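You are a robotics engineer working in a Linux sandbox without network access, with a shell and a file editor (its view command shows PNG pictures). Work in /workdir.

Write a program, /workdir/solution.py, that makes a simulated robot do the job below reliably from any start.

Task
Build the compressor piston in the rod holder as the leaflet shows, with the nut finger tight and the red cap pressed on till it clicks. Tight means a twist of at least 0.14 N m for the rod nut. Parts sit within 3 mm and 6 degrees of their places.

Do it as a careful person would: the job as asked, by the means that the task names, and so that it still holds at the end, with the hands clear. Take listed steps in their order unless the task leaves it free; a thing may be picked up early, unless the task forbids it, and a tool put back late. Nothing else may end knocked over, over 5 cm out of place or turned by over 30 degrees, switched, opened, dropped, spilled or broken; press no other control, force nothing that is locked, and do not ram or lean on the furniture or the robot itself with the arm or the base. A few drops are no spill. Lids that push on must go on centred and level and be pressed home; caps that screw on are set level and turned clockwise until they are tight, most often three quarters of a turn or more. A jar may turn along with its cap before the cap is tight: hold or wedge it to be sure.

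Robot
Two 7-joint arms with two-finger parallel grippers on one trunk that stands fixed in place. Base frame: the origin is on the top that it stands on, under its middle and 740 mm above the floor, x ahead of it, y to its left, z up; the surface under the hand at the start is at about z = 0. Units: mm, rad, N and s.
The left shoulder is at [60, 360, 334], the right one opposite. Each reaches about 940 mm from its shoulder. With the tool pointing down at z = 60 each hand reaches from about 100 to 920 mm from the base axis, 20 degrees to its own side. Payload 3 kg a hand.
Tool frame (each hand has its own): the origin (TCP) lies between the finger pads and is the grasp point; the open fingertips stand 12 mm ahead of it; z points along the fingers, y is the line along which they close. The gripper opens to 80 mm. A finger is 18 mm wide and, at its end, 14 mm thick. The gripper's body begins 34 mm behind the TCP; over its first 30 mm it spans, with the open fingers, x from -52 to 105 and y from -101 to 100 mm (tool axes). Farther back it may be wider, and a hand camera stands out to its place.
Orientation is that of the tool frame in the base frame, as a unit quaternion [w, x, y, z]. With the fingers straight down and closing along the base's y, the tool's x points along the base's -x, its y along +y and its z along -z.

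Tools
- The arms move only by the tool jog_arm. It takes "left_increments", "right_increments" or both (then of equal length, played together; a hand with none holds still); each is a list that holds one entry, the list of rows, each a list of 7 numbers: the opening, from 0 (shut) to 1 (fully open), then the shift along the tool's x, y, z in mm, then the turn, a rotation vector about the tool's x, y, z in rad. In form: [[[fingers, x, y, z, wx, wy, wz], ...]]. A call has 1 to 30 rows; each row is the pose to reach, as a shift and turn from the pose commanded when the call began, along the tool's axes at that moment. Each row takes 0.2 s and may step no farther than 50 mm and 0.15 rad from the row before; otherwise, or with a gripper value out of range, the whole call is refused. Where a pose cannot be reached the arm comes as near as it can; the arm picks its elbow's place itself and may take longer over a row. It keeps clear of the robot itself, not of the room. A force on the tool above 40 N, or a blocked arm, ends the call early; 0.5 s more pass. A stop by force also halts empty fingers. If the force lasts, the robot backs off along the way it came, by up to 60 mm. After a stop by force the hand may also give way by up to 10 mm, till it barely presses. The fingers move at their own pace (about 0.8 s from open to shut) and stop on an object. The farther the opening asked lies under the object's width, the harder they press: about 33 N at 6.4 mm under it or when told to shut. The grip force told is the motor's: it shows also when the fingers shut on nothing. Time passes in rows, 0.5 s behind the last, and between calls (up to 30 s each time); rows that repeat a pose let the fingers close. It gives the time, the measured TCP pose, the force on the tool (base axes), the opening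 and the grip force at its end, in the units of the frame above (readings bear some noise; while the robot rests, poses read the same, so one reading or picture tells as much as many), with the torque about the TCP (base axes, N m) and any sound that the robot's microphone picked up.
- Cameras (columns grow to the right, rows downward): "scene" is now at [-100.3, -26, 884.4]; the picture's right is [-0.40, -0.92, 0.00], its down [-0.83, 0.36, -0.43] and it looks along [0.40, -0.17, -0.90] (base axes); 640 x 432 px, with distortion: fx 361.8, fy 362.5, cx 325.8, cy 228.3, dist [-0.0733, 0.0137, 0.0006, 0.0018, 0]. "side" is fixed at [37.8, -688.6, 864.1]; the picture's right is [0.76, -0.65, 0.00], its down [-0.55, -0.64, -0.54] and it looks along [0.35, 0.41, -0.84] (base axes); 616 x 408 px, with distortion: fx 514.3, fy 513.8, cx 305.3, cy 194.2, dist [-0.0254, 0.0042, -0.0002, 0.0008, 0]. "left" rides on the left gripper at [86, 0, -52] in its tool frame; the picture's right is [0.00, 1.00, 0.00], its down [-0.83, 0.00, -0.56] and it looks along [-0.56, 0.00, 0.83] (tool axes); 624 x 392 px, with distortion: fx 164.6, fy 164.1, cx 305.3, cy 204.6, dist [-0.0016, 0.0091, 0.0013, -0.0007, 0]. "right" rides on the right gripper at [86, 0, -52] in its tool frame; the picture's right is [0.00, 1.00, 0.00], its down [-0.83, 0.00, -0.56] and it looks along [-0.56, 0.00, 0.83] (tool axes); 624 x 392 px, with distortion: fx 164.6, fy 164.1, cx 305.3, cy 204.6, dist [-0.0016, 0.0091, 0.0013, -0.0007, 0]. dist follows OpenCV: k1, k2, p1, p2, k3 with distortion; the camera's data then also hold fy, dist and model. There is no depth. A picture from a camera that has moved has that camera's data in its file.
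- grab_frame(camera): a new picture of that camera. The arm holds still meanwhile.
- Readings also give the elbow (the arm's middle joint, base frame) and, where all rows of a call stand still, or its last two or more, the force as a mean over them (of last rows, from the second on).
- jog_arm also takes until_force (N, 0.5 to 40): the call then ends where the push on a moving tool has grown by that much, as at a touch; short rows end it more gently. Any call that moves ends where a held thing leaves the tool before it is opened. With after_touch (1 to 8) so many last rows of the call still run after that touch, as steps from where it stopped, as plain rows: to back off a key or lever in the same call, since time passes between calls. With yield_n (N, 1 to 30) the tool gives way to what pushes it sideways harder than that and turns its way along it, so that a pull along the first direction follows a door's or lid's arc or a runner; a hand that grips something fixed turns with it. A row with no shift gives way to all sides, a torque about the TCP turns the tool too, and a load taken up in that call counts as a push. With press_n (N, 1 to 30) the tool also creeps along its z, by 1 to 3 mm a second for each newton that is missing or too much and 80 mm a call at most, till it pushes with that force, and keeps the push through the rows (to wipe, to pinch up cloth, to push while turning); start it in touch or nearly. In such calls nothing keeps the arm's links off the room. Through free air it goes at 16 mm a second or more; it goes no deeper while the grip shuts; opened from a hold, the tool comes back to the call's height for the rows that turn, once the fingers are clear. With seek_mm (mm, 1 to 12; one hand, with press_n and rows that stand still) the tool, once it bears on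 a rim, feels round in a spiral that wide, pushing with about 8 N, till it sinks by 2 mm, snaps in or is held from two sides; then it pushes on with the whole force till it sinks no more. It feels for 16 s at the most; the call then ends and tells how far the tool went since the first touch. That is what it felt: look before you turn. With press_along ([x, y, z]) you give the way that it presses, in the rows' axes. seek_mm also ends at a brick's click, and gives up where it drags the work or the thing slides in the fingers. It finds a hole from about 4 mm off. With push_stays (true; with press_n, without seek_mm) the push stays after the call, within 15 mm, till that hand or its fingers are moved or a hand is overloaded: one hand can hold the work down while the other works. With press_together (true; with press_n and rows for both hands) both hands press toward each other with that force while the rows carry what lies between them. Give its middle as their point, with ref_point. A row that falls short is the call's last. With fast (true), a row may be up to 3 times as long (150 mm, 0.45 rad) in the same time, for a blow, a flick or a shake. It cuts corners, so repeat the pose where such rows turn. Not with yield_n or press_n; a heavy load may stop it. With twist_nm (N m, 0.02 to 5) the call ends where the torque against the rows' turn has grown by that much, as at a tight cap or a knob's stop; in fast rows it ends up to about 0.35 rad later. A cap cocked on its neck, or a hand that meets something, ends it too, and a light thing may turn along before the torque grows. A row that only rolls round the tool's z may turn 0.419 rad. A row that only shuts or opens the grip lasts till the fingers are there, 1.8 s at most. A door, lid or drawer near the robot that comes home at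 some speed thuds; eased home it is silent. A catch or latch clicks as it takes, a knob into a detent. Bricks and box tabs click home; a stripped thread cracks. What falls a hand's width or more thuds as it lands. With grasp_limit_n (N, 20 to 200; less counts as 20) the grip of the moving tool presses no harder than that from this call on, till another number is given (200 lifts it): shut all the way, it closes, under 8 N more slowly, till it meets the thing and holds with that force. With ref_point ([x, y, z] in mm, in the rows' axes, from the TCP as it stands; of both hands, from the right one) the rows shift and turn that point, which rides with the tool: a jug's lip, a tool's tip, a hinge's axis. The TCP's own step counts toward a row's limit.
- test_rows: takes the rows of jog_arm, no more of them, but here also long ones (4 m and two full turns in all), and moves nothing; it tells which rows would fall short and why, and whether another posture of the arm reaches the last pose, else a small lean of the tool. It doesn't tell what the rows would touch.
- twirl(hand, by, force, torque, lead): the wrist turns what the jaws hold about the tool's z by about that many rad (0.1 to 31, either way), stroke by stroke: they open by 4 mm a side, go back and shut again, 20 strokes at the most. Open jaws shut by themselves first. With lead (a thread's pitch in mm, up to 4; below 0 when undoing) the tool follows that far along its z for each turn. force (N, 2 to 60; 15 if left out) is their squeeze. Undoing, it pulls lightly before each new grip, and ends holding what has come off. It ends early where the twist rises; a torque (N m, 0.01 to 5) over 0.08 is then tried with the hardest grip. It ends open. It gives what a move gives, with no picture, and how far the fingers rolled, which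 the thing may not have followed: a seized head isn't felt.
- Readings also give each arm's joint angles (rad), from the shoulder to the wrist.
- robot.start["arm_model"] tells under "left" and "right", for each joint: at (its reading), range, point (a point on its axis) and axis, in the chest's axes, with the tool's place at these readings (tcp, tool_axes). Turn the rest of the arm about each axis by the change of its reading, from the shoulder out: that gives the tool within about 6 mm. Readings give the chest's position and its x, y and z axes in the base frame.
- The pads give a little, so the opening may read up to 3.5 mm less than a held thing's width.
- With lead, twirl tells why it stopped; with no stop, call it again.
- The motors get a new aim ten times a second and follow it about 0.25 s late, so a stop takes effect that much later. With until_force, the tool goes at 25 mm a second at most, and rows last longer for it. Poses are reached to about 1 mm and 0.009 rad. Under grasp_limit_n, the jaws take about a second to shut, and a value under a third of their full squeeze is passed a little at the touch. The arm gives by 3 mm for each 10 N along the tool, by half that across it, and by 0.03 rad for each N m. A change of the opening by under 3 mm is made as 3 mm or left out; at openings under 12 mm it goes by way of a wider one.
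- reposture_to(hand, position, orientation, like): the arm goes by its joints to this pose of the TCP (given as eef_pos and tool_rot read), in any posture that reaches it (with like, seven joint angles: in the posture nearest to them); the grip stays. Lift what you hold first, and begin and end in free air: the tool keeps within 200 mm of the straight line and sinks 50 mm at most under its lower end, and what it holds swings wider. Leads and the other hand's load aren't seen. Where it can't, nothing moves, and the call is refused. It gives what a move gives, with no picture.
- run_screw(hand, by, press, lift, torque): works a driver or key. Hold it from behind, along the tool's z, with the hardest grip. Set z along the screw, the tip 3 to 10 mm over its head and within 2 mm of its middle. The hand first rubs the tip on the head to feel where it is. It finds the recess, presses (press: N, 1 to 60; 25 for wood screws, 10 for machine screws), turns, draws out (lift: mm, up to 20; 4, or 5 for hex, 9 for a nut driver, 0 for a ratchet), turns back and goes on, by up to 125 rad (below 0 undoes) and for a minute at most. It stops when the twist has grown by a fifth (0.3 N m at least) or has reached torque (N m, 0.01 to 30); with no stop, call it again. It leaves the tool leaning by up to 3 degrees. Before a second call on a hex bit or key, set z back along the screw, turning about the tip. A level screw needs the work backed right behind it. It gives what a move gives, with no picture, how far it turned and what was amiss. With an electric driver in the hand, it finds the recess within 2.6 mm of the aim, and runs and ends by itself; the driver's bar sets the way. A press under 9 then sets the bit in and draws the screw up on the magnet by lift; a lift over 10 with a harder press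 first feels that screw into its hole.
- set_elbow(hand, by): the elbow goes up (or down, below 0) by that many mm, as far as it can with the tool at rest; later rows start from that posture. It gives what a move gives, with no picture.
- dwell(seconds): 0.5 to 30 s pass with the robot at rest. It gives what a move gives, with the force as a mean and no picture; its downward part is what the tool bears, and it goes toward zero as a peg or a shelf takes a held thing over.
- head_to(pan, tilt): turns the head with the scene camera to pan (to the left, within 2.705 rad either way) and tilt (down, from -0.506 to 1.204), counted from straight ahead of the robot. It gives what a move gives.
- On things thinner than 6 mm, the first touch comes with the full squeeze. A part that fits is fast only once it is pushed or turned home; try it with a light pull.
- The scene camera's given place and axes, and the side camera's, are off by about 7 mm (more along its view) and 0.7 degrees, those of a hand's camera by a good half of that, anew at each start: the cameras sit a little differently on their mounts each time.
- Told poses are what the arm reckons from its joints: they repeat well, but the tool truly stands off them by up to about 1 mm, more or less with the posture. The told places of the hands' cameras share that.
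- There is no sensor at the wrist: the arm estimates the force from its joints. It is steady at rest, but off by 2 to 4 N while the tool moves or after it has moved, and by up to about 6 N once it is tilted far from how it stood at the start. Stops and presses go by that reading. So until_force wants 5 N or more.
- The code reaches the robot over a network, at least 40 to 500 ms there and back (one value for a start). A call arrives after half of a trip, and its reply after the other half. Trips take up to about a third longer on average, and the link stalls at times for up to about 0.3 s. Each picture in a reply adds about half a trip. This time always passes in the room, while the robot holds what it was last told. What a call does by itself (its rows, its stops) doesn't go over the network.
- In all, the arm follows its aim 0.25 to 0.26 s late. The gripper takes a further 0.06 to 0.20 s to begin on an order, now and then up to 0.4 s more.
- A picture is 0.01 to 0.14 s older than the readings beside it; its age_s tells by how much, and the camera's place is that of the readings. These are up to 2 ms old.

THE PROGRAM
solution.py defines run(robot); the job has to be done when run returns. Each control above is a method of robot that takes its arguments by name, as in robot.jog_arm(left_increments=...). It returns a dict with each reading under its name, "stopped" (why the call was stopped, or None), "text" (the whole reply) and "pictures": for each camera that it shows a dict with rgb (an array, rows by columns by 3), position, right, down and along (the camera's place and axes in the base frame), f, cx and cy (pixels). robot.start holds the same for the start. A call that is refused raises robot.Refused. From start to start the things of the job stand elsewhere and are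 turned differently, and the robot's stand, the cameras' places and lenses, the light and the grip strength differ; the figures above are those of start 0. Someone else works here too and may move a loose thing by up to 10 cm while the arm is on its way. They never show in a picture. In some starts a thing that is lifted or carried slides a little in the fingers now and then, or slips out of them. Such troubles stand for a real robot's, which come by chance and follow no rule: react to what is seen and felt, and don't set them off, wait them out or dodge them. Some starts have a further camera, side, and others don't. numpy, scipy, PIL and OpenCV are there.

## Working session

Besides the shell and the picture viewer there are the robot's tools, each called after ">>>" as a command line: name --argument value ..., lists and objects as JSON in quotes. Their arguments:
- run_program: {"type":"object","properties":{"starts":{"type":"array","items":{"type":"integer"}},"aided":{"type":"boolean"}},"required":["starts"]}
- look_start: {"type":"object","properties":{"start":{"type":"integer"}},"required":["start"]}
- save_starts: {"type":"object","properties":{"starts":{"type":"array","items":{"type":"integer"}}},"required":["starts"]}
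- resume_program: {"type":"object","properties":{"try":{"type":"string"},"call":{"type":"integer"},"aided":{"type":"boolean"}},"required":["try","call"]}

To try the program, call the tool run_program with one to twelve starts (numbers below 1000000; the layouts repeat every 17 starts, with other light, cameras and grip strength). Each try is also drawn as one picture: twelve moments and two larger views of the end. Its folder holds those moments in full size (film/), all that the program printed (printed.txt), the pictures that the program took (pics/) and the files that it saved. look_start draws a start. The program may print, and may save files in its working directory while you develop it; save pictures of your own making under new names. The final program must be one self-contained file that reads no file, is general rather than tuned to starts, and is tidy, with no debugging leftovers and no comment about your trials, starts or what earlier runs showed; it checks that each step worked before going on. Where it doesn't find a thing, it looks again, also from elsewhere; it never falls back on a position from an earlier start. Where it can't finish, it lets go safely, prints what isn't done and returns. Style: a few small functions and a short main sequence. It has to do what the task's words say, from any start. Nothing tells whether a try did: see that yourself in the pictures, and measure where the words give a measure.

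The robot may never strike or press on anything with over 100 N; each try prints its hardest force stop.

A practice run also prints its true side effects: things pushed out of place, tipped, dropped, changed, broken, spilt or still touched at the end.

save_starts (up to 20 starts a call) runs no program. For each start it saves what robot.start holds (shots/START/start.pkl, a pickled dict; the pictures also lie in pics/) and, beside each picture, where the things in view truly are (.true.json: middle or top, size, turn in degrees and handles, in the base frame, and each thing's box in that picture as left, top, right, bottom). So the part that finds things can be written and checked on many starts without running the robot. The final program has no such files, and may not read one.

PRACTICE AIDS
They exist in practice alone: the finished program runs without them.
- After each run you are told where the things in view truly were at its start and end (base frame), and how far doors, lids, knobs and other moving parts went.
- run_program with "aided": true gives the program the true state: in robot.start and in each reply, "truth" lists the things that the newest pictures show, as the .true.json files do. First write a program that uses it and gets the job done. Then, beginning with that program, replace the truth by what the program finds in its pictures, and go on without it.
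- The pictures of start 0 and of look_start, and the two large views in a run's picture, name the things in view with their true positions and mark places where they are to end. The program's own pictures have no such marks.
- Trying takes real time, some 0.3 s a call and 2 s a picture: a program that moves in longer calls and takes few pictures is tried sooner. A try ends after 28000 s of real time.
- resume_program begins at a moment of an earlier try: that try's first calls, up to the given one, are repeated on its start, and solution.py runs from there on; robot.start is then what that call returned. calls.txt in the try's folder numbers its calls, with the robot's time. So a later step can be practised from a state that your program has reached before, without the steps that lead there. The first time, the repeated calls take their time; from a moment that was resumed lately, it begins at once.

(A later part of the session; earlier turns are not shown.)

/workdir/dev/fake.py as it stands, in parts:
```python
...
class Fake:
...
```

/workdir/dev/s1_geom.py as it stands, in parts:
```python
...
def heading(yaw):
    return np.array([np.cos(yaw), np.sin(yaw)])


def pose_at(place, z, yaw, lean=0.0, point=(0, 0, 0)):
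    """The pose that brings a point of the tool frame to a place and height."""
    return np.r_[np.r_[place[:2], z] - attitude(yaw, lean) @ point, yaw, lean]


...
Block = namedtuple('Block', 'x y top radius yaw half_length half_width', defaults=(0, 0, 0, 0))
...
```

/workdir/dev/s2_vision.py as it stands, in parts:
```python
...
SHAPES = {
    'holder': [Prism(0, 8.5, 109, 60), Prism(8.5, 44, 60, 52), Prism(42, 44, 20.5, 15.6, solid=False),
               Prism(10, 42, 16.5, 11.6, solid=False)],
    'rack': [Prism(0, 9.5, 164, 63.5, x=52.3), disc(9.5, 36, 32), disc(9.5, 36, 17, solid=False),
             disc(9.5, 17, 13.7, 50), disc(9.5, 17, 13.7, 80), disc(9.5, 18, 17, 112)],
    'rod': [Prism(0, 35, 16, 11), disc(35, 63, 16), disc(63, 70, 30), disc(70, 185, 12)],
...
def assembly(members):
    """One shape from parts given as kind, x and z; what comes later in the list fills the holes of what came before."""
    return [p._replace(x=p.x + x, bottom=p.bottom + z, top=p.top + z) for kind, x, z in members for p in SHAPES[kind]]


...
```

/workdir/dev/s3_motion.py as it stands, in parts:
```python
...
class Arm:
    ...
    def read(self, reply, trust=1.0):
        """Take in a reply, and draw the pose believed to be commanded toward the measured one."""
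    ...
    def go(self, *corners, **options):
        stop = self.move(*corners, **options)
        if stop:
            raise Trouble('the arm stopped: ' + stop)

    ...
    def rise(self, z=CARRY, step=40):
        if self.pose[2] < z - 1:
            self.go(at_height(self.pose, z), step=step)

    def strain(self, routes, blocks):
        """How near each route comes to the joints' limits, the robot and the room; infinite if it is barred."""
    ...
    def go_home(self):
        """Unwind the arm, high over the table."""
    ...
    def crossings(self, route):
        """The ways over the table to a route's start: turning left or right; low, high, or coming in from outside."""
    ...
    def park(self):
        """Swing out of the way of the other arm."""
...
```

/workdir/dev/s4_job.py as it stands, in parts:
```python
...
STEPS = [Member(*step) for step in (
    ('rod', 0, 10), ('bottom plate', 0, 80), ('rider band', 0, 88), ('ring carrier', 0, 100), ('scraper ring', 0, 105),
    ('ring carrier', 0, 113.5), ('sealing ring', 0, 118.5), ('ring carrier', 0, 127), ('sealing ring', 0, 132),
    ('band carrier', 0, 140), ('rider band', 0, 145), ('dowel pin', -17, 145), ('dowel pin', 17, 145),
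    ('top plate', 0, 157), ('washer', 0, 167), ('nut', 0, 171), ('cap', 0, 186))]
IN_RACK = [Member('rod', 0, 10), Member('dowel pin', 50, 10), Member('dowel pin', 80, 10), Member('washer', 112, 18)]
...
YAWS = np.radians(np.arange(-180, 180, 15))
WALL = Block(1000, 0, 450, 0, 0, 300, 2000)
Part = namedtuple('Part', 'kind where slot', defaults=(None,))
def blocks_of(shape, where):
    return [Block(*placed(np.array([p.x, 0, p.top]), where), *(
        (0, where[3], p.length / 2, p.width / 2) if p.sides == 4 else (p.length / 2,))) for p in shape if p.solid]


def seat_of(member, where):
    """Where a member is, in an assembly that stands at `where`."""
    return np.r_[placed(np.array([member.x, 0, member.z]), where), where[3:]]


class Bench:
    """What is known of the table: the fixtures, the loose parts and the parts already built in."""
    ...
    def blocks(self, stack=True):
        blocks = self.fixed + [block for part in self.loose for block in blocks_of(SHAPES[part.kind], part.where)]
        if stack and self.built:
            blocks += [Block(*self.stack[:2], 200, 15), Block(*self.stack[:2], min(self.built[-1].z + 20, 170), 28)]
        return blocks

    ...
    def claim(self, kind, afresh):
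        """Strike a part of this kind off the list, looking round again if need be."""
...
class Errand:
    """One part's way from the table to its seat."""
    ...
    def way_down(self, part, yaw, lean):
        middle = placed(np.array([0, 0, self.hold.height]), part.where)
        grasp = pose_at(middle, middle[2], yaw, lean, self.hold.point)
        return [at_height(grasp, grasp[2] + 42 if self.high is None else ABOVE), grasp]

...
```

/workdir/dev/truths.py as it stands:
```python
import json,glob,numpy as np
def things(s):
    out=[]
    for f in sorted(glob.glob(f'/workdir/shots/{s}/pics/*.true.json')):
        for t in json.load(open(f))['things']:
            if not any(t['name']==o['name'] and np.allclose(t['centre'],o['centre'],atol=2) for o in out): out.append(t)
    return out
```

>>> run_program --starts '[60,56]' --aided true

```text
start 60: the program ran to its end; ended at 214 s after 168 calls; force stops 0; side effects: none; picture: runs/026_start60/film.png
truly, at the start (base frame, mm): piston rod middle [520.0, 476.0, 103.0], turned -105.0 degrees; bottom plate middle [278.0, 261.0, 10.0], turned -96.0 degrees; rider band middle [257.0, -71.0, 6.0], turned -63.0 degrees; ring carrier middle [177.0, 213.0, 7.0], turned -91.0 degrees; scraper ring middle [361.0, 0.0, 4.0], turned -109.0 degrees; ring carrier middle [210.0, 396.0, 7.0], turned -83.0 degrees; sealing ring middle [206.0, 131.0, 4.0], turned -70.0 degrees; ring carrier middle [150.0, 504.0, 7.0], turned -64.0 degrees; sealing ring middle [210.0, 39.0, 4.0], turned -117.0 degrees; band carrier middle [362.0, 334.0, 9.0], turned -64.0 degrees; rider band middle [404.0, -102.0, 6.0], turned -100.0 degrees; dowel pin middle [507.0, 428.0, 21.0], turned -105.0 degrees; dowel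 pin middle [499.0, 399.0, 21.0], turned -105.0 degrees; top plate middle [331.0, 431.0, 5.0], turned -73.0 degrees; rod washer middle [491.0, 368.0, 20.0], turned -105.0 degrees; rod nut middle [407.0, 132.0, 6.0], turned -66.0 degrees
truly, at the end (base frame, mm): piston rod middle [360.0, 220.0, 103.0], turned -90.0 degrees; bottom plate middle [278.0, 261.0, 10.0], turned -96.0 degrees; rider band middle [257.0, -71.0, 6.0], turned -63.0 degrees; ring carrier middle [177.0, 213.0, 7.0], turned -91.0 degrees; scraper ring middle [361.0, 0.0, 4.0], turned -109.0 degrees; ring carrier middle [210.0, 396.0, 7.0], turned -83.0 degrees; sealing ring middle [206.0, 131.0, 4.0], turned -70.0 degrees; ring carrier middle [150.0, 504.0, 7.0], turned -64.0 degrees; sealing ring middle [210.0, 39.0, 4.0], turned -117.0 degrees; band carrier middle [362.0, 334.0, 9.0], turned -64.0 degrees; rider band middle [404.0, -102.0, 6.0], turned -100.0 degrees; top plate middle [331.0, 431.0, 5.0], turned -73.0 degrees; rod washer middle [491.0, 368.0, 20.0], turned -105.0 degrees; rod nut middle [407.0, 132.0, 6.0], turned -66.0 degrees; thread cap middle [284.0, 207.0, 7.0], turned -89.0 degrees; rod cap middle [300.0, -820.0, 12.0], turned -90.0 degrees
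bottom plate: the hand finds no way there
bottom plate: the hand finds no way there
bottom plate: the hand finds no way there
bottom plate: the hand finds no way there
bottom plate: the hand finds no way there
bottom plate: the hand finds no way there
bottom plate: the hand finds no way there
bottom plate: the hand finds no way there
bottom plate: the hand finds no way there
bottom plate: the hand finds no way there
Stopped: the bottom plate could not be seated. Not built in: bottom plate, rider band, ring carrier, scraper ring, ring carrier, sealing ring, ring carrier, sealing ring, band carrier, rider band, dowel pin, dowel pin, top plate, washer, nut, cap.
robot time 213.6 calls 168 cpu 27

start 56: the program ran to its end; ended at 824 s after 420 calls; force stops 1, the hardest at 40 N; side effects: none; picture: runs/026_start56/film.png
truly, at the start (base frame, mm): piston rod middle [518.0, 31.0, 103.0], turned -98.0 degrees; bottom plate middle [218.0, -186.0, 10.0], turned -116.0 degrees; rider band middle [234.0, -510.0, 6.0], turned -72.0 degrees; ring carrier middle [186.0, -47.0, 7.0], turned -87.0 degrees; scraper ring middle [335.0, -392.0, 4.0], turned -62.0 degrees; ring carrier middle [248.0, 27.0, 7.0], turned -96.0 degrees; sealing ring middle [215.0, -302.0, 4.0], turned -79.0 degrees; ring carrier middle [213.0, 122.0, 7.0], turned -97.0 degrees; sealing ring middle [213.0, -426.0, 4.0], turned -96.0 degrees; band carrier middle [324.0, 33.0, 9.0], turned -100.0 degrees; rider band middle [414.0, -497.0, 6.0], turned -123.0 degrees; dowel pin middle [512.0, -19.0, 21.0], turned -98.0 degrees; dowel pin middle [508.0, -48.0, 21.0], turned -98.0 degrees; top plate middle [407.0, 136.0, 5.0], turned -114.0 degrees; rod washer middle [504.0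, -80.0, 20.0], turned -98.0 degrees; rod nut middle [388.0, -272.0, 6.0], turned -89.0 degrees
truly, at the end (base frame, mm): piston rod middle [360.0, -180.0, 103.0], turned -90.0 degrees; bottom plate middle [360.0, -180.0, 90.0], turned -161.0 degrees; rider band middle [360.0, -181.0, 151.0], turned -14.0 degrees; ring carrier middle [360.0, -180.0, 107.0], turned -88.0 degrees; scraper ring middle [360.0, -180.0, 109.0], turned -17.0 degrees; ring carrier middle [360.0, -180.0, 120.0], turned -127.0 degrees; sealing ring middle [360.0, -180.0, 122.0], turned -65.0 degrees; ring carrier middle [360.0, -180.0, 133.0], turned -113.0 degrees; sealing ring middle [360.0, -180.0, 136.0], turned -52.0 degrees; band carrier middle [360.0, -180.0, 149.0], turned -93.0 degrees; rider band middle [360.0, -180.0, 94.0], turned 26.0 degrees; top plate middle [360.0, -180.0, 162.0], turned 89.0 degrees; rod washer middle [360.0, -180.0, 169.0], turned -116.0 degrees; rod nut middle [360.0, -180.0, 177.0], turned 17.0 degrees; thread cap middle [360.0, -180.0, 193.0], turned -51.0 degrees; leaflet middle [581.0, -380.0, 133.0], turned -95.0 degrees
The piston is built.
robot time 823.5 calls 420 cpu 35
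```

```bash
cd /workdir; dev/lg 026_start56 "STEP rod" | grep -v "spot\|width" | cut -c1-100; grep -n "passed its limit\|hardest" runs/026_start56/log.txt | head -3 | cut -c1-300; dev/lg 026_start60 "STEP rod" | head -20; grep loose runs/026_start60/log.txt | head -18
```

```text
STEP rod 0 10
  held [-0.58, 0.08, -1.99, 0.0, 0.02] 0.45
  lower [0.0, 0.0, 0.0] [1.15, 0.27, -0.17] F
  pat 0.5 the force on the tool passed its limit at 40 N (the readings are from after the stop)
STEP bottom plate 0 80
  held [-0.48, 0.4, -0.34, 0.0, 0.0] 0.41
  lower [0.0, 0.0, 0.0] [0.08, -0.12, -0.04] F
  pat 0.54 F
STEP rider band 0 88
  held [-0.14, -0.23, -0.25, 0.0, 0.0] 0.6
  lower [0.0, 0.0, 0.0] [0.81, -0.16, -0.04] F
  pat 0.14 F
STEP ring carrier 0 100
  held [-0.59, -0.47, 0.34, 0.0, 0.0] 0.61
  lower [0.0, 0.0, 0.0] [-0.06, -0.16, 0.46] F
  pat 0.14 F
STEP scraper ring 0 105
  held [-0.02, -0.31, -0.08, 0.0, 0.0] 0.69
  lower [0.0, 0.0, 0.0] [0.42, 0.65, 0.46] F
  pat 0.44 F
STEP ring carrier 0 113.5
  held [-1.0, -0.47, 0.71, 0.0, 0.0] 0.62
  lower [0.0, 0.0, 0.0] [0.04, -0.37, 0.16] F
  pat 0.04 F
STEP sealing ring 0 118.5
  held [0.52, -0.07, -0.98, 0.0, 0.0] 0.58
  lower [0.0, 0.0, 0.0] [0.4, -0.09, 0.26] F
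  pat 0.34 F
STEP ring carrier 0 127
  held [-0.27, -0.57, 0.46, 0.0, 0.0] 0.6
  lower [0.0, 0.0, 0.0] [-0.23, -0.08, -0.64] F
  pat -0.06 F
STEP sealing ring 0 132
  held [-0.15, -0.31, -0.35, 0.0, 0.0] 0.59
  lower [0.0, 0.0, 0.0] [0.42, 0.51, -0.04] F
  pat -0.06 F
STEP band carrier 0 140
  held [0.75, 0.33, -1.14, 0.04, 0.0] 0.42
  lower [0.0, 0.0, 0.0] [0.79, -0.08, -0.44] F
  pat 0.64 F
STEP rider band 0 145
  held [-0.42, -0.37, -0.55, 0.0, 0.0] 0.57
  lower [0.0, 0.0, 0.0] [0.48, -0.22, 0.66] F
  pat 0.34 F
STEP dowel pin -17 145
  goal [-0.15, 1.79, 0.0, -0.07, 0.0] 0.46
  lower [0.0, 0.0, 0.0] [0.02, -0.07, 0.1] F
  pat 0.9 F
STEP dowel pin 17 145
  goal [0.49, -0.41, 0.0, -0.11, 0.0] 0.42
  lower [0.0, 0.0, 0.0] [0.65, 0.21, 0.2] F
  pat 1.1 F
STEP top plate 0 157
  held [-0.13, -0.08, -1.46, -0.0, 0.0] 0.59
  goal [-0.94, -0.55, 0.0, -0.08, 0.0] 0.5
  lower [0.0, 0.0, 0.0] [0.52, 0.29, 0.66] F
  align 0.09
  pat 0.74 F
STEP washer 0 167
  held [-0.77, -0.43, -0.5, 0.0, 0.0] 0.51
  lower [0.0, 0.0, 0.0] [0.95, 0.07, 0.45] F
  pat 0.54 F
STEP nut 0 171
  held [-0.21, -0.37, 0.92, -0.02, 0.0] 0.43
  lower [0.0, 0.0, 0.0] [0.27, -0.08, -0.61] F
  twirl [359.8, -180.8, 192.3] None
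  twirl [361.1, -180.7, 188.3] None
  twirl [360.7, -180.5, 187.5] the twist at the wrist rose to the torque asked for
  pat 0.34 F
STEP cap 0 186
  held [1.2, -0.46, -3.21, 0.0, 0.0] 0.52
  lower [0.0, 0.0, 0.0] [0.2, 0.11, -0.19] F
  pat -0.16 F
68:  pat 0.5 stopped in row 10 (right hand): the force on the tool passed its limit at 40 N (the readings are from after the stop); the commanded pose is now the measured one 
STEP rod 0 10
  spot rod [520.22, 475.02, 10.0, -1.84, 0.0] 0.48 1.1
  spot rod [520.21, 475.05, 10.0, -1.83, 0.0] 0.5 0.03
  width 11.6
  held [-0.61, -0.11, 0.77, 0.0, -0.0] 0.41
  lower [0.0, 0.0, 0.0] [0.07, -0.66, -0.2] F
  pat 0.3 F
STEP bottom plate 0 80
TROUBLE the hand finds no way there
TROUBLE the hand finds no way there
TROUBLE the hand finds no way there
TROUBLE the hand finds no way there
TROUBLE the hand finds no way there
TROUBLE the hand finds no way there
TROUBLE the hand finds no way there
TROUBLE the hand finds no way there
TROUBLE the hand finds no way there
TROUBLE the hand finds no way there
  loose rod [519.74, 476.0, 10.0, -1.83, 0.0]
  loose dowel pin [506.7, 427.73, 10.0, -1.83, 0.0]
  loose dowel pin [498.88, 398.77, 10.0, -1.83, 0.0]
  loose washer [490.54, 367.88, 18.0, -1.83, 0.0]
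  loose rider band [404.0, -104.0, 0.0, 0.0, 0.0]
  loose rider band [256.0, -72.0, 0.0, 0.0, 0.0]
  loose scraper ring [360.0, -2.0, 0.0, 0.0, 0.0]
  loose sealing ring [208.0, 130.0, 0.0, 0.0, 0.0]
  loose sealing ring [210.0, 38.0, 0.0, 0.0, 0.0]
  loose nut [408.0, 130.0, 0.0, 0.0, 0.0]
  loose cap [284.0, 206.0, 0.0, 0.0, 0.0]
  loose bottom plate [278.0, 260.0, 0.0, 0.17, 0.0]
  loose ring carrier [178.0, 212.0, 0.0, 0.0, 0.0]
  loose ring carrier [150.0, 504.0, 0.0, 1.05, 0.0]
  loose ring carrier [210.0, 394.0, 0.0, 1.4, 0.0]
  loose band carrier [362.0, 334.0, 0.0, 2.09, 0.0]
  loose top plate [330.0, 430.0, 0.0, 1.92, 0.0]
  loose dowel pin [507.23, 426.76, 10.0, -1.83, 0.0]
```

```bash
cd /workdir; cat > dev/plan.py <<'E'
"""planner offline: best cost for every pick of every layout"""
from fake import *
from truths import things
import sys
note=lambda *a:None
exec(open('/workdir/dev/s2_vision.py').read()); exec(open('/workdir/dev/s4_job.py').read())
NAME={'rod washer':'washer','rod nut':'nut','thread cap':'cap','piston rod':'rod'}
def bench_of(s):
    T=things(s); A=s in (0,5,14); side='right' if A else 'left'; hy=-180 if A else 220
    r=Fake(s); arm=Arm(r,side); idle=Arm(r,arm.other); idle.park(); arm.read(idle.reply); arm.rise(400)
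    b=Bench(arm,hy); b.holder=b.stack=np.array([360,hy,0,-np.pi/2,0.])
    leaf=next((t for t in T if t['name']=='leaflet'),None)
    yaw=np.radians(leaf['yaw']) if leaf else -np.pi/2; c=np.array(leaf['centre'][:2]) if leaf else np.array([580,hy-200 if A else -70.])
    behind=heading(yaw+np.pi/2); foot=c-behind*97
    rod=next(t for t in T if t['name']=='piston rod'); b.rack=np.r_[rod['centre'][:2],0,np.radians(rod['yaw']),0]
    b.fixed=[WALL]+blocks_of(SHAPES['holder'],b.holder)+[Block(*(foot+behind*(d+85)),(d+25)*1.8,0,yaw,215,105) for d in range(0,150,25)]+blocks_of(SHAPES['rack'],b.rack)
    b.loose=[Part(m.kind,seat_of(m,b.rack),m) for m in IN_RACK]
    for t in T:
        k=NAME.get(t['name'],t['name'])
        if k in SHAPES and k not in ('rod','dowel pin','washer'): b.loose.append(Part(k,np.r_[t['centre'][:2],0,0,0.]))
    return b
if __name__=='__main__':
  for s in map(int,sys.argv[1:]):
    b=bench_of(s); arm=b.arm; out=[]
    for st in STEPS:
        e=Errand(b,st)
        if not any(p.kind==st.kind for p in b.loose): out.append(' ?'); b.built.append(st); continue
        part=b.claim(st.kind,False); arm.opening=e.hold.opening
        arm.go_home(); arm.go(pose_at(b.holder,255,0,0.72))
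        leans=e.hold.leans if st.z>=100 else e.hold.leans[:1]
        ch=np.array([e.way_down(part,y,l) for l in leans for y in YAWS])
        ways=np.array([[arm.pose,*w] for c in ch for w in arm.crossings(c)])
        c=arm.strain(ways,b.blocks()).reshape(len(ch),6).min(1)
        out.append('%.1f/%d'%(c.min(),(c<np.inf).sum())); b.built.append(st)
    print(s,' '.join(out),flush=True)
E
nproc; (dev/py dev/plan.py 0 1 2 3 4 5 & dev/py dev/plan.py 6 7 8 9 10 11 & dev/py dev/plan.py 12 13 14 15 16; wait) | sort -n
```

```text
2
0 0.1/21 0.6/10 0.4/15 0.1/36 1.5/12 0.2/57 1.4/9 0.1/37 1.1/12 0.1/56 0.6/11 1.9/10 1.9/21 0.1/45 1.7/24 inf/0  ?
1 0.3/23 4.2/2 0.2/18 0.6/15 0.2/12 0.5/42 0.2/16 0.5/36 0.1/36 0.2/31 0.1/16 1.9/9 2.0/20 0.2/43 1.7/43 1.3/5  ?
2 0.1/21 0.3/11 0.1/16 1.1/9 0.1/39 0.3/43 0.3/20 1.1/18 0.1/21 0.1/51 0.2/26 1.9/11 1.9/20 0.1/44 1.7/42 0.1/42  ?
3 0.1/21 0.1/15 0.1/21 1.3/11 0.2/19 1.5/14 0.2/16 0.3/42 0.1/33 0.1/54 0.1/22 1.9/13 1.9/20 0.1/44 1.7/15 3.1/2  ?
4 0.2/22 0.2/11 0.2/10 1.3/12 0.2/12 0.4/40 0.6/10 0.6/27 0.1/34 0.1/57 0.1/37 2.0/12 2.0/20 0.2/40 1.7/39 0.1/31  ?
5 0.1/21 0.8/7 1.2/3 0.2/31 0.4/25 0.4/41 1.5/10 0.1/37 1.5/15 0.1/63 0.4/28 2.4/11 1.9/21 0.1/46 1.7/21 4.0/3  ?
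6 0.4/24 0.6/6 0.1/22 1.0/11 0.2/26 0.2/53 0.2/25 1.4/18 0.1/40 0.3/40 0.1/20 2.4/13 2.3/20 0.2/45 1.7/54 1.0/9  ?
7 0.2/22 0.2/12 0.1/21 2.8/7 0.2/16 1.3/9 0.5/12 0.8/28 0.1/40 0.1/66 0.1/28 2.1/9 2.1/19 0.1/44 1.7/16 0.2/27  ?
8 0.3/23 3.5/2 0.1/10 1.3/15 0.2/19 1.4/18 0.4/25 1.4/11 0.1/38 0.2/33 0.1/38 2.2/11 2.1/19 0.1/44 1.7/30 0.2/36  ?
9 0.1/21 inf/0 0.1/21 1.5/15 0.2/18 1.0/21 0.3/18 0.8/28 0.1/33 0.2/30 0.2/14 2.0/12 1.9/20 0.2/37 1.7/57 2.4/2  ?
10 0.2/22 0.2/11 0.1/10 0.4/33 0.2/25 1.0/14 1.0/6 0.8/30 0.1/34 0.1/64 0.1/38 2.0/12 2.0/19 0.2/38 1.7/16 0.2/41  ?
11 0.1/21 1.5/5 0.1/17 0.1/55 0.3/15 0.4/33 0.5/20 0.7/14 0.1/38 0.1/36 0.2/18 1.9/18 1.9/12 0.2/37 1.7/17 0.4/34 0.2/28
12 0.8/24 inf/0 0.1/11 0.3/41 0.2/15 1.4/8 0.2/21 1.1/19 0.1/40 0.5/30 0.2/35 2.3/11 2.4/21 0.3/34 1.7/48 0.1/12  ?
13 0.4/24 0.4/8 0.1/21 1.0/16 0.2/18 1.3/11 0.2/25 0.8/27 1.1/10 0.5/42 0.1/19 2.2/12 2.2/20 0.3/30 1.7/49 0.1/36  ?
14 0.1/22 0.7/7 1.2/5 0.1/40 1.5/9 0.2/26 0.3/25 0.1/40 1.7/10 0.1/58 0.6/24 1.9/12 1.9/22 0.1/39 1.7/43 inf/0  ?
15 0.2/22 0.8/10 0.1/21 0.3/46 0.4/6 2.3/8 0.3/12 0.6/29 0.1/25 0.1/65 0.1/22 2.0/11 2.0/20 0.1/46 1.7/17 0.2/28  ?
16 0.2/21 0.1/11 0.2/21 1.2/8 0.2/13 0.4/31 0.1/25  ? 0.2/27 0.1/60 0.1/20 2.0/12 2.0/20 0.1/44 1.7/13 1.3/6 0.2/22
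```

```bash
cd /workdir; python - <<'E'
p='/workdir/dev/s4_job.py'; s=open(p).read()
s=s.replace('''            blocks += [Block(*self.stack[:2], 200, 15), Block(*self.stack[:2], min(self.built[-1].z + 20, 170), 28)]
''','''            blocks += blocks_of(assembly(self.built[:11] + self.built[13:]), self.holder)
''')
open(p,'w').write(s)
E
cat > dev/x1.py <<'E'
from plan import *
import sys
s=int(sys.argv[1]); k=int(sys.argv[2]); b=bench_of(s); arm=b.arm; b.built=STEPS[:k]; b.loose=[]; st=STEPS[k]; e=Errand(b,st); arm.opening=e.hold.opening
b.blocks=lambda B=b.blocks():B
arm.go_home(); arm.go(pose_at(b.holder,255,0,0.72)); sg=np.sign(b.holder[1])
for x in range(520,60,-35):
    row=''
    for y in range(40,560,35):
        part=Part(st.kind,np.r_[x,sg*y,0,0,0.]); res=[]
        for leans in (e.hold.leans,(0,0.35)):
            ch=np.array([e.way_down(part,yy,l) for l in leans for yy in YAWS[::1]])
            ways=np.array([[arm.pose,*w] for c in ch for w in list(arm.crossings(c))[::1]])
            res.append(arm.strain(ways,b.blocks()).min())
            if res[0]<3: break
        row+=' .' if res[0]<3 else ' a' if res[1]<3 else ' s' if res[0]<9 else ' A' if res[1]<9 else ' #'
    print('%4d'%x,row,flush=True)
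E
time (dev/py dev/x1.py 9 1 > /tmp/a.txt & dev/py dev/x1.py 0 15 > /tmp/b.txt; wait); paste /tmp/a.txt /tmp/b.txt
```

```text
 520  # # # # # . . . . . s s s . .	 520  # # . # # # # # # # # # # # #
 485  # # # # . . . . . s s a s . .	 485  . . . . # # # # # # # # # # #
 450  # # # # a . . . . . . . . . .	 450  . . . . # # # # # # # # s s s
 415  . . . s A # . . . . . . . . .	 415  . . . # # # a a . . . . . . .
 380  . . . a A # A . . . . . . . .	 380  . . . # # # # . . . . . . . .
 345  . . . . A # # . . . . . . . .	 345  . . . # # # . . . . . . . . .
 310  . . . . . # # . . . . . . . .	 310  . . . s # # s . . . . . . . .
 275  . . . . . . # . . . . . . . .	 275  . . . . . # . . . . . . . . .
 240  . . . . . . s s . . . . . . .	 240  . . . . . . # . . . . . . . .
 205  . . . . . . . . . . . . . . .	 205  . . . . . . . . . . . . . . .
 170  . . . . . . . # # # # # . . .	 170  . . . . . . . . . . . . . . .
 135  . . . . . . # # # # # # # . .	 135  . . . . . . . s # # # # . . .
 100  . . . . . . # # # # # # # # .	 100  . . . . . . . # # # # # . . .
  65  # # . . . # # # # # # # # # .	  65  # . . . . . # # # # # # # . .
real	3m20.758s
user	4m16.143s
sys	0m2.843s
```

```bash
cd /workdir; (dev/py dev/plan.py 0 1 3 5 & dev/py dev/plan.py 8 9 12 14; wait) | sort -n; cat > dev/x1.py <<'E'
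from truths import *
for s in range(17):
    T=things(s); h=np.array([360,-180 if s in (0,5,14) else 220]); sh=np.array([60,360*np.sign(h[1])])
    print(s,[(t['name'][-9:],t['centre'][:2],int(np.linalg.norm(t['centre'][:2]-h)),int(np.linalg.norm(t['centre'][:2]-sh))) for t in T if np.linalg.norm(t['centre'][:2]-h)<115])
E
dev/py dev/x1.py; grep -h "loose cap" runs/02[2-6]*/log.txt | awk '{print $3,$4}' | sort | uniq | tr '\n' ' '
```

```text
0 0.1/21 0.6/10 0.4/15 0.1/38 1.5/12 0.2/58 1.4/10 0.1/37 1.1/14 0.1/60 0.6/11 1.9/10 1.9/21 0.1/45 1.7/24 inf/0  ?
1 0.3/23 2.4/2 0.2/18 0.6/16 0.2/12 0.5/45 0.2/17 0.5/36 0.1/37 0.2/31 0.1/16 1.9/9 2.0/20 0.2/43 1.7/44 1.3/5  ?
3 0.1/21 0.1/15 0.1/21 1.3/11 0.2/20 1.5/15 0.2/16 0.3/42 0.1/33 0.1/57 0.1/22 1.9/13 1.9/20 0.1/44 1.7/16 3.1/2  ?
5 0.1/21 0.8/9 1.2/3 0.2/33 0.4/27 0.4/42 1.3/10 0.1/37 1.5/15 0.1/65 0.4/28 2.4/11 1.9/21 0.1/46 1.7/21 4.0/4  ?
8 0.3/23 2.0/2 0.1/10 1.0/16 0.2/19 1.4/18 0.4/25 1.4/11 0.1/41 0.2/34 0.1/38 2.2/11 2.1/19 0.1/44 1.7/30 0.2/38  ?
9 0.1/21 inf/0 0.1/21 1.0/17 0.2/18 1.0/21 0.2/20 0.8/28 0.1/34 0.2/30 0.2/14 2.0/12 1.9/20 0.2/39 1.7/58 2.4/2  ?
12 0.8/24 inf/0 0.1/11 0.3/41 0.2/15 1.4/13 0.2/23 1.1/19 0.1/41 0.5/30 0.2/35 2.3/11 2.4/21 0.3/34 1.7/49 0.1/12  ?
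14 0.1/22 0.7/10 1.2/5 0.1/42 1.5/9 0.2/27 0.3/26 0.1/40 1.7/11 0.1/58 0.6/24 1.9/12 1.9/22 0.1/39 1.7/46 inf/0  ?
0 [('rod nut', [269.0, -215.0], 97, 254)]
1 [('tom plate', [251.0, 248.0], 112, 221), ('rod nut', [357.0, 138.0], 82, 370)]
2 [('tom plate', [380.0, 328.0], 109, 321), ('ling ring', [284.0, 139.0], 111, 314)]
3 [('rod nut', [393.0, 136.0], 90, 401)]
4 [('rod nut', [330.0, 117.0], 107, 363)]
5 [('rod nut', [388.0, -272.0], 96, 339)]
6 [('rod nut', [387.0, 125.0], 98, 402)]
7 [('od washer', [455.0, 250.0], 99, 410), ('rod nut', [268.0, 156.0], 112, 291)]
8 [('tom plate', [257.0, 240.0], 104, 230)]
9 [('tom plate', [278.0, 261.0], 91, 239), ('d carrier', [362.0, 334.0], 114, 303), ('rod nut', [407.0, 132.0], 99, 415)]
10 [('ling ring', [248.0, 219.0], 112, 235)]
11 [('tom plate', [270.0, 205.0], 91, 261), ('hread cap', [353.0, 122.0], 98, 377)]
12 [('tom plate', [258.0, 259.0], 109, 222), ('rod nut', [469.0, 231.0], 109, 428)]
13 [('g carrier', [265.0, 200.0], 97, 260)]
14 [('rod nut', [294.0, -225.0], 79, 270)]
15 []
16 [('rod nut', [305.0, 167.0], 76, 311)]
[284.0, 204.0, [284.0, 206.0, [294.0, 220.0, [326.0, 72.0, [346.0, -278.0, [358.0, 112.0, [412.0, -282.0, [412.0, 96.0, [414.0, -282.0, [414.0, 94.0, [428.0, 50.0, [432.0, 114.0, [432.0, 208.0, 
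```

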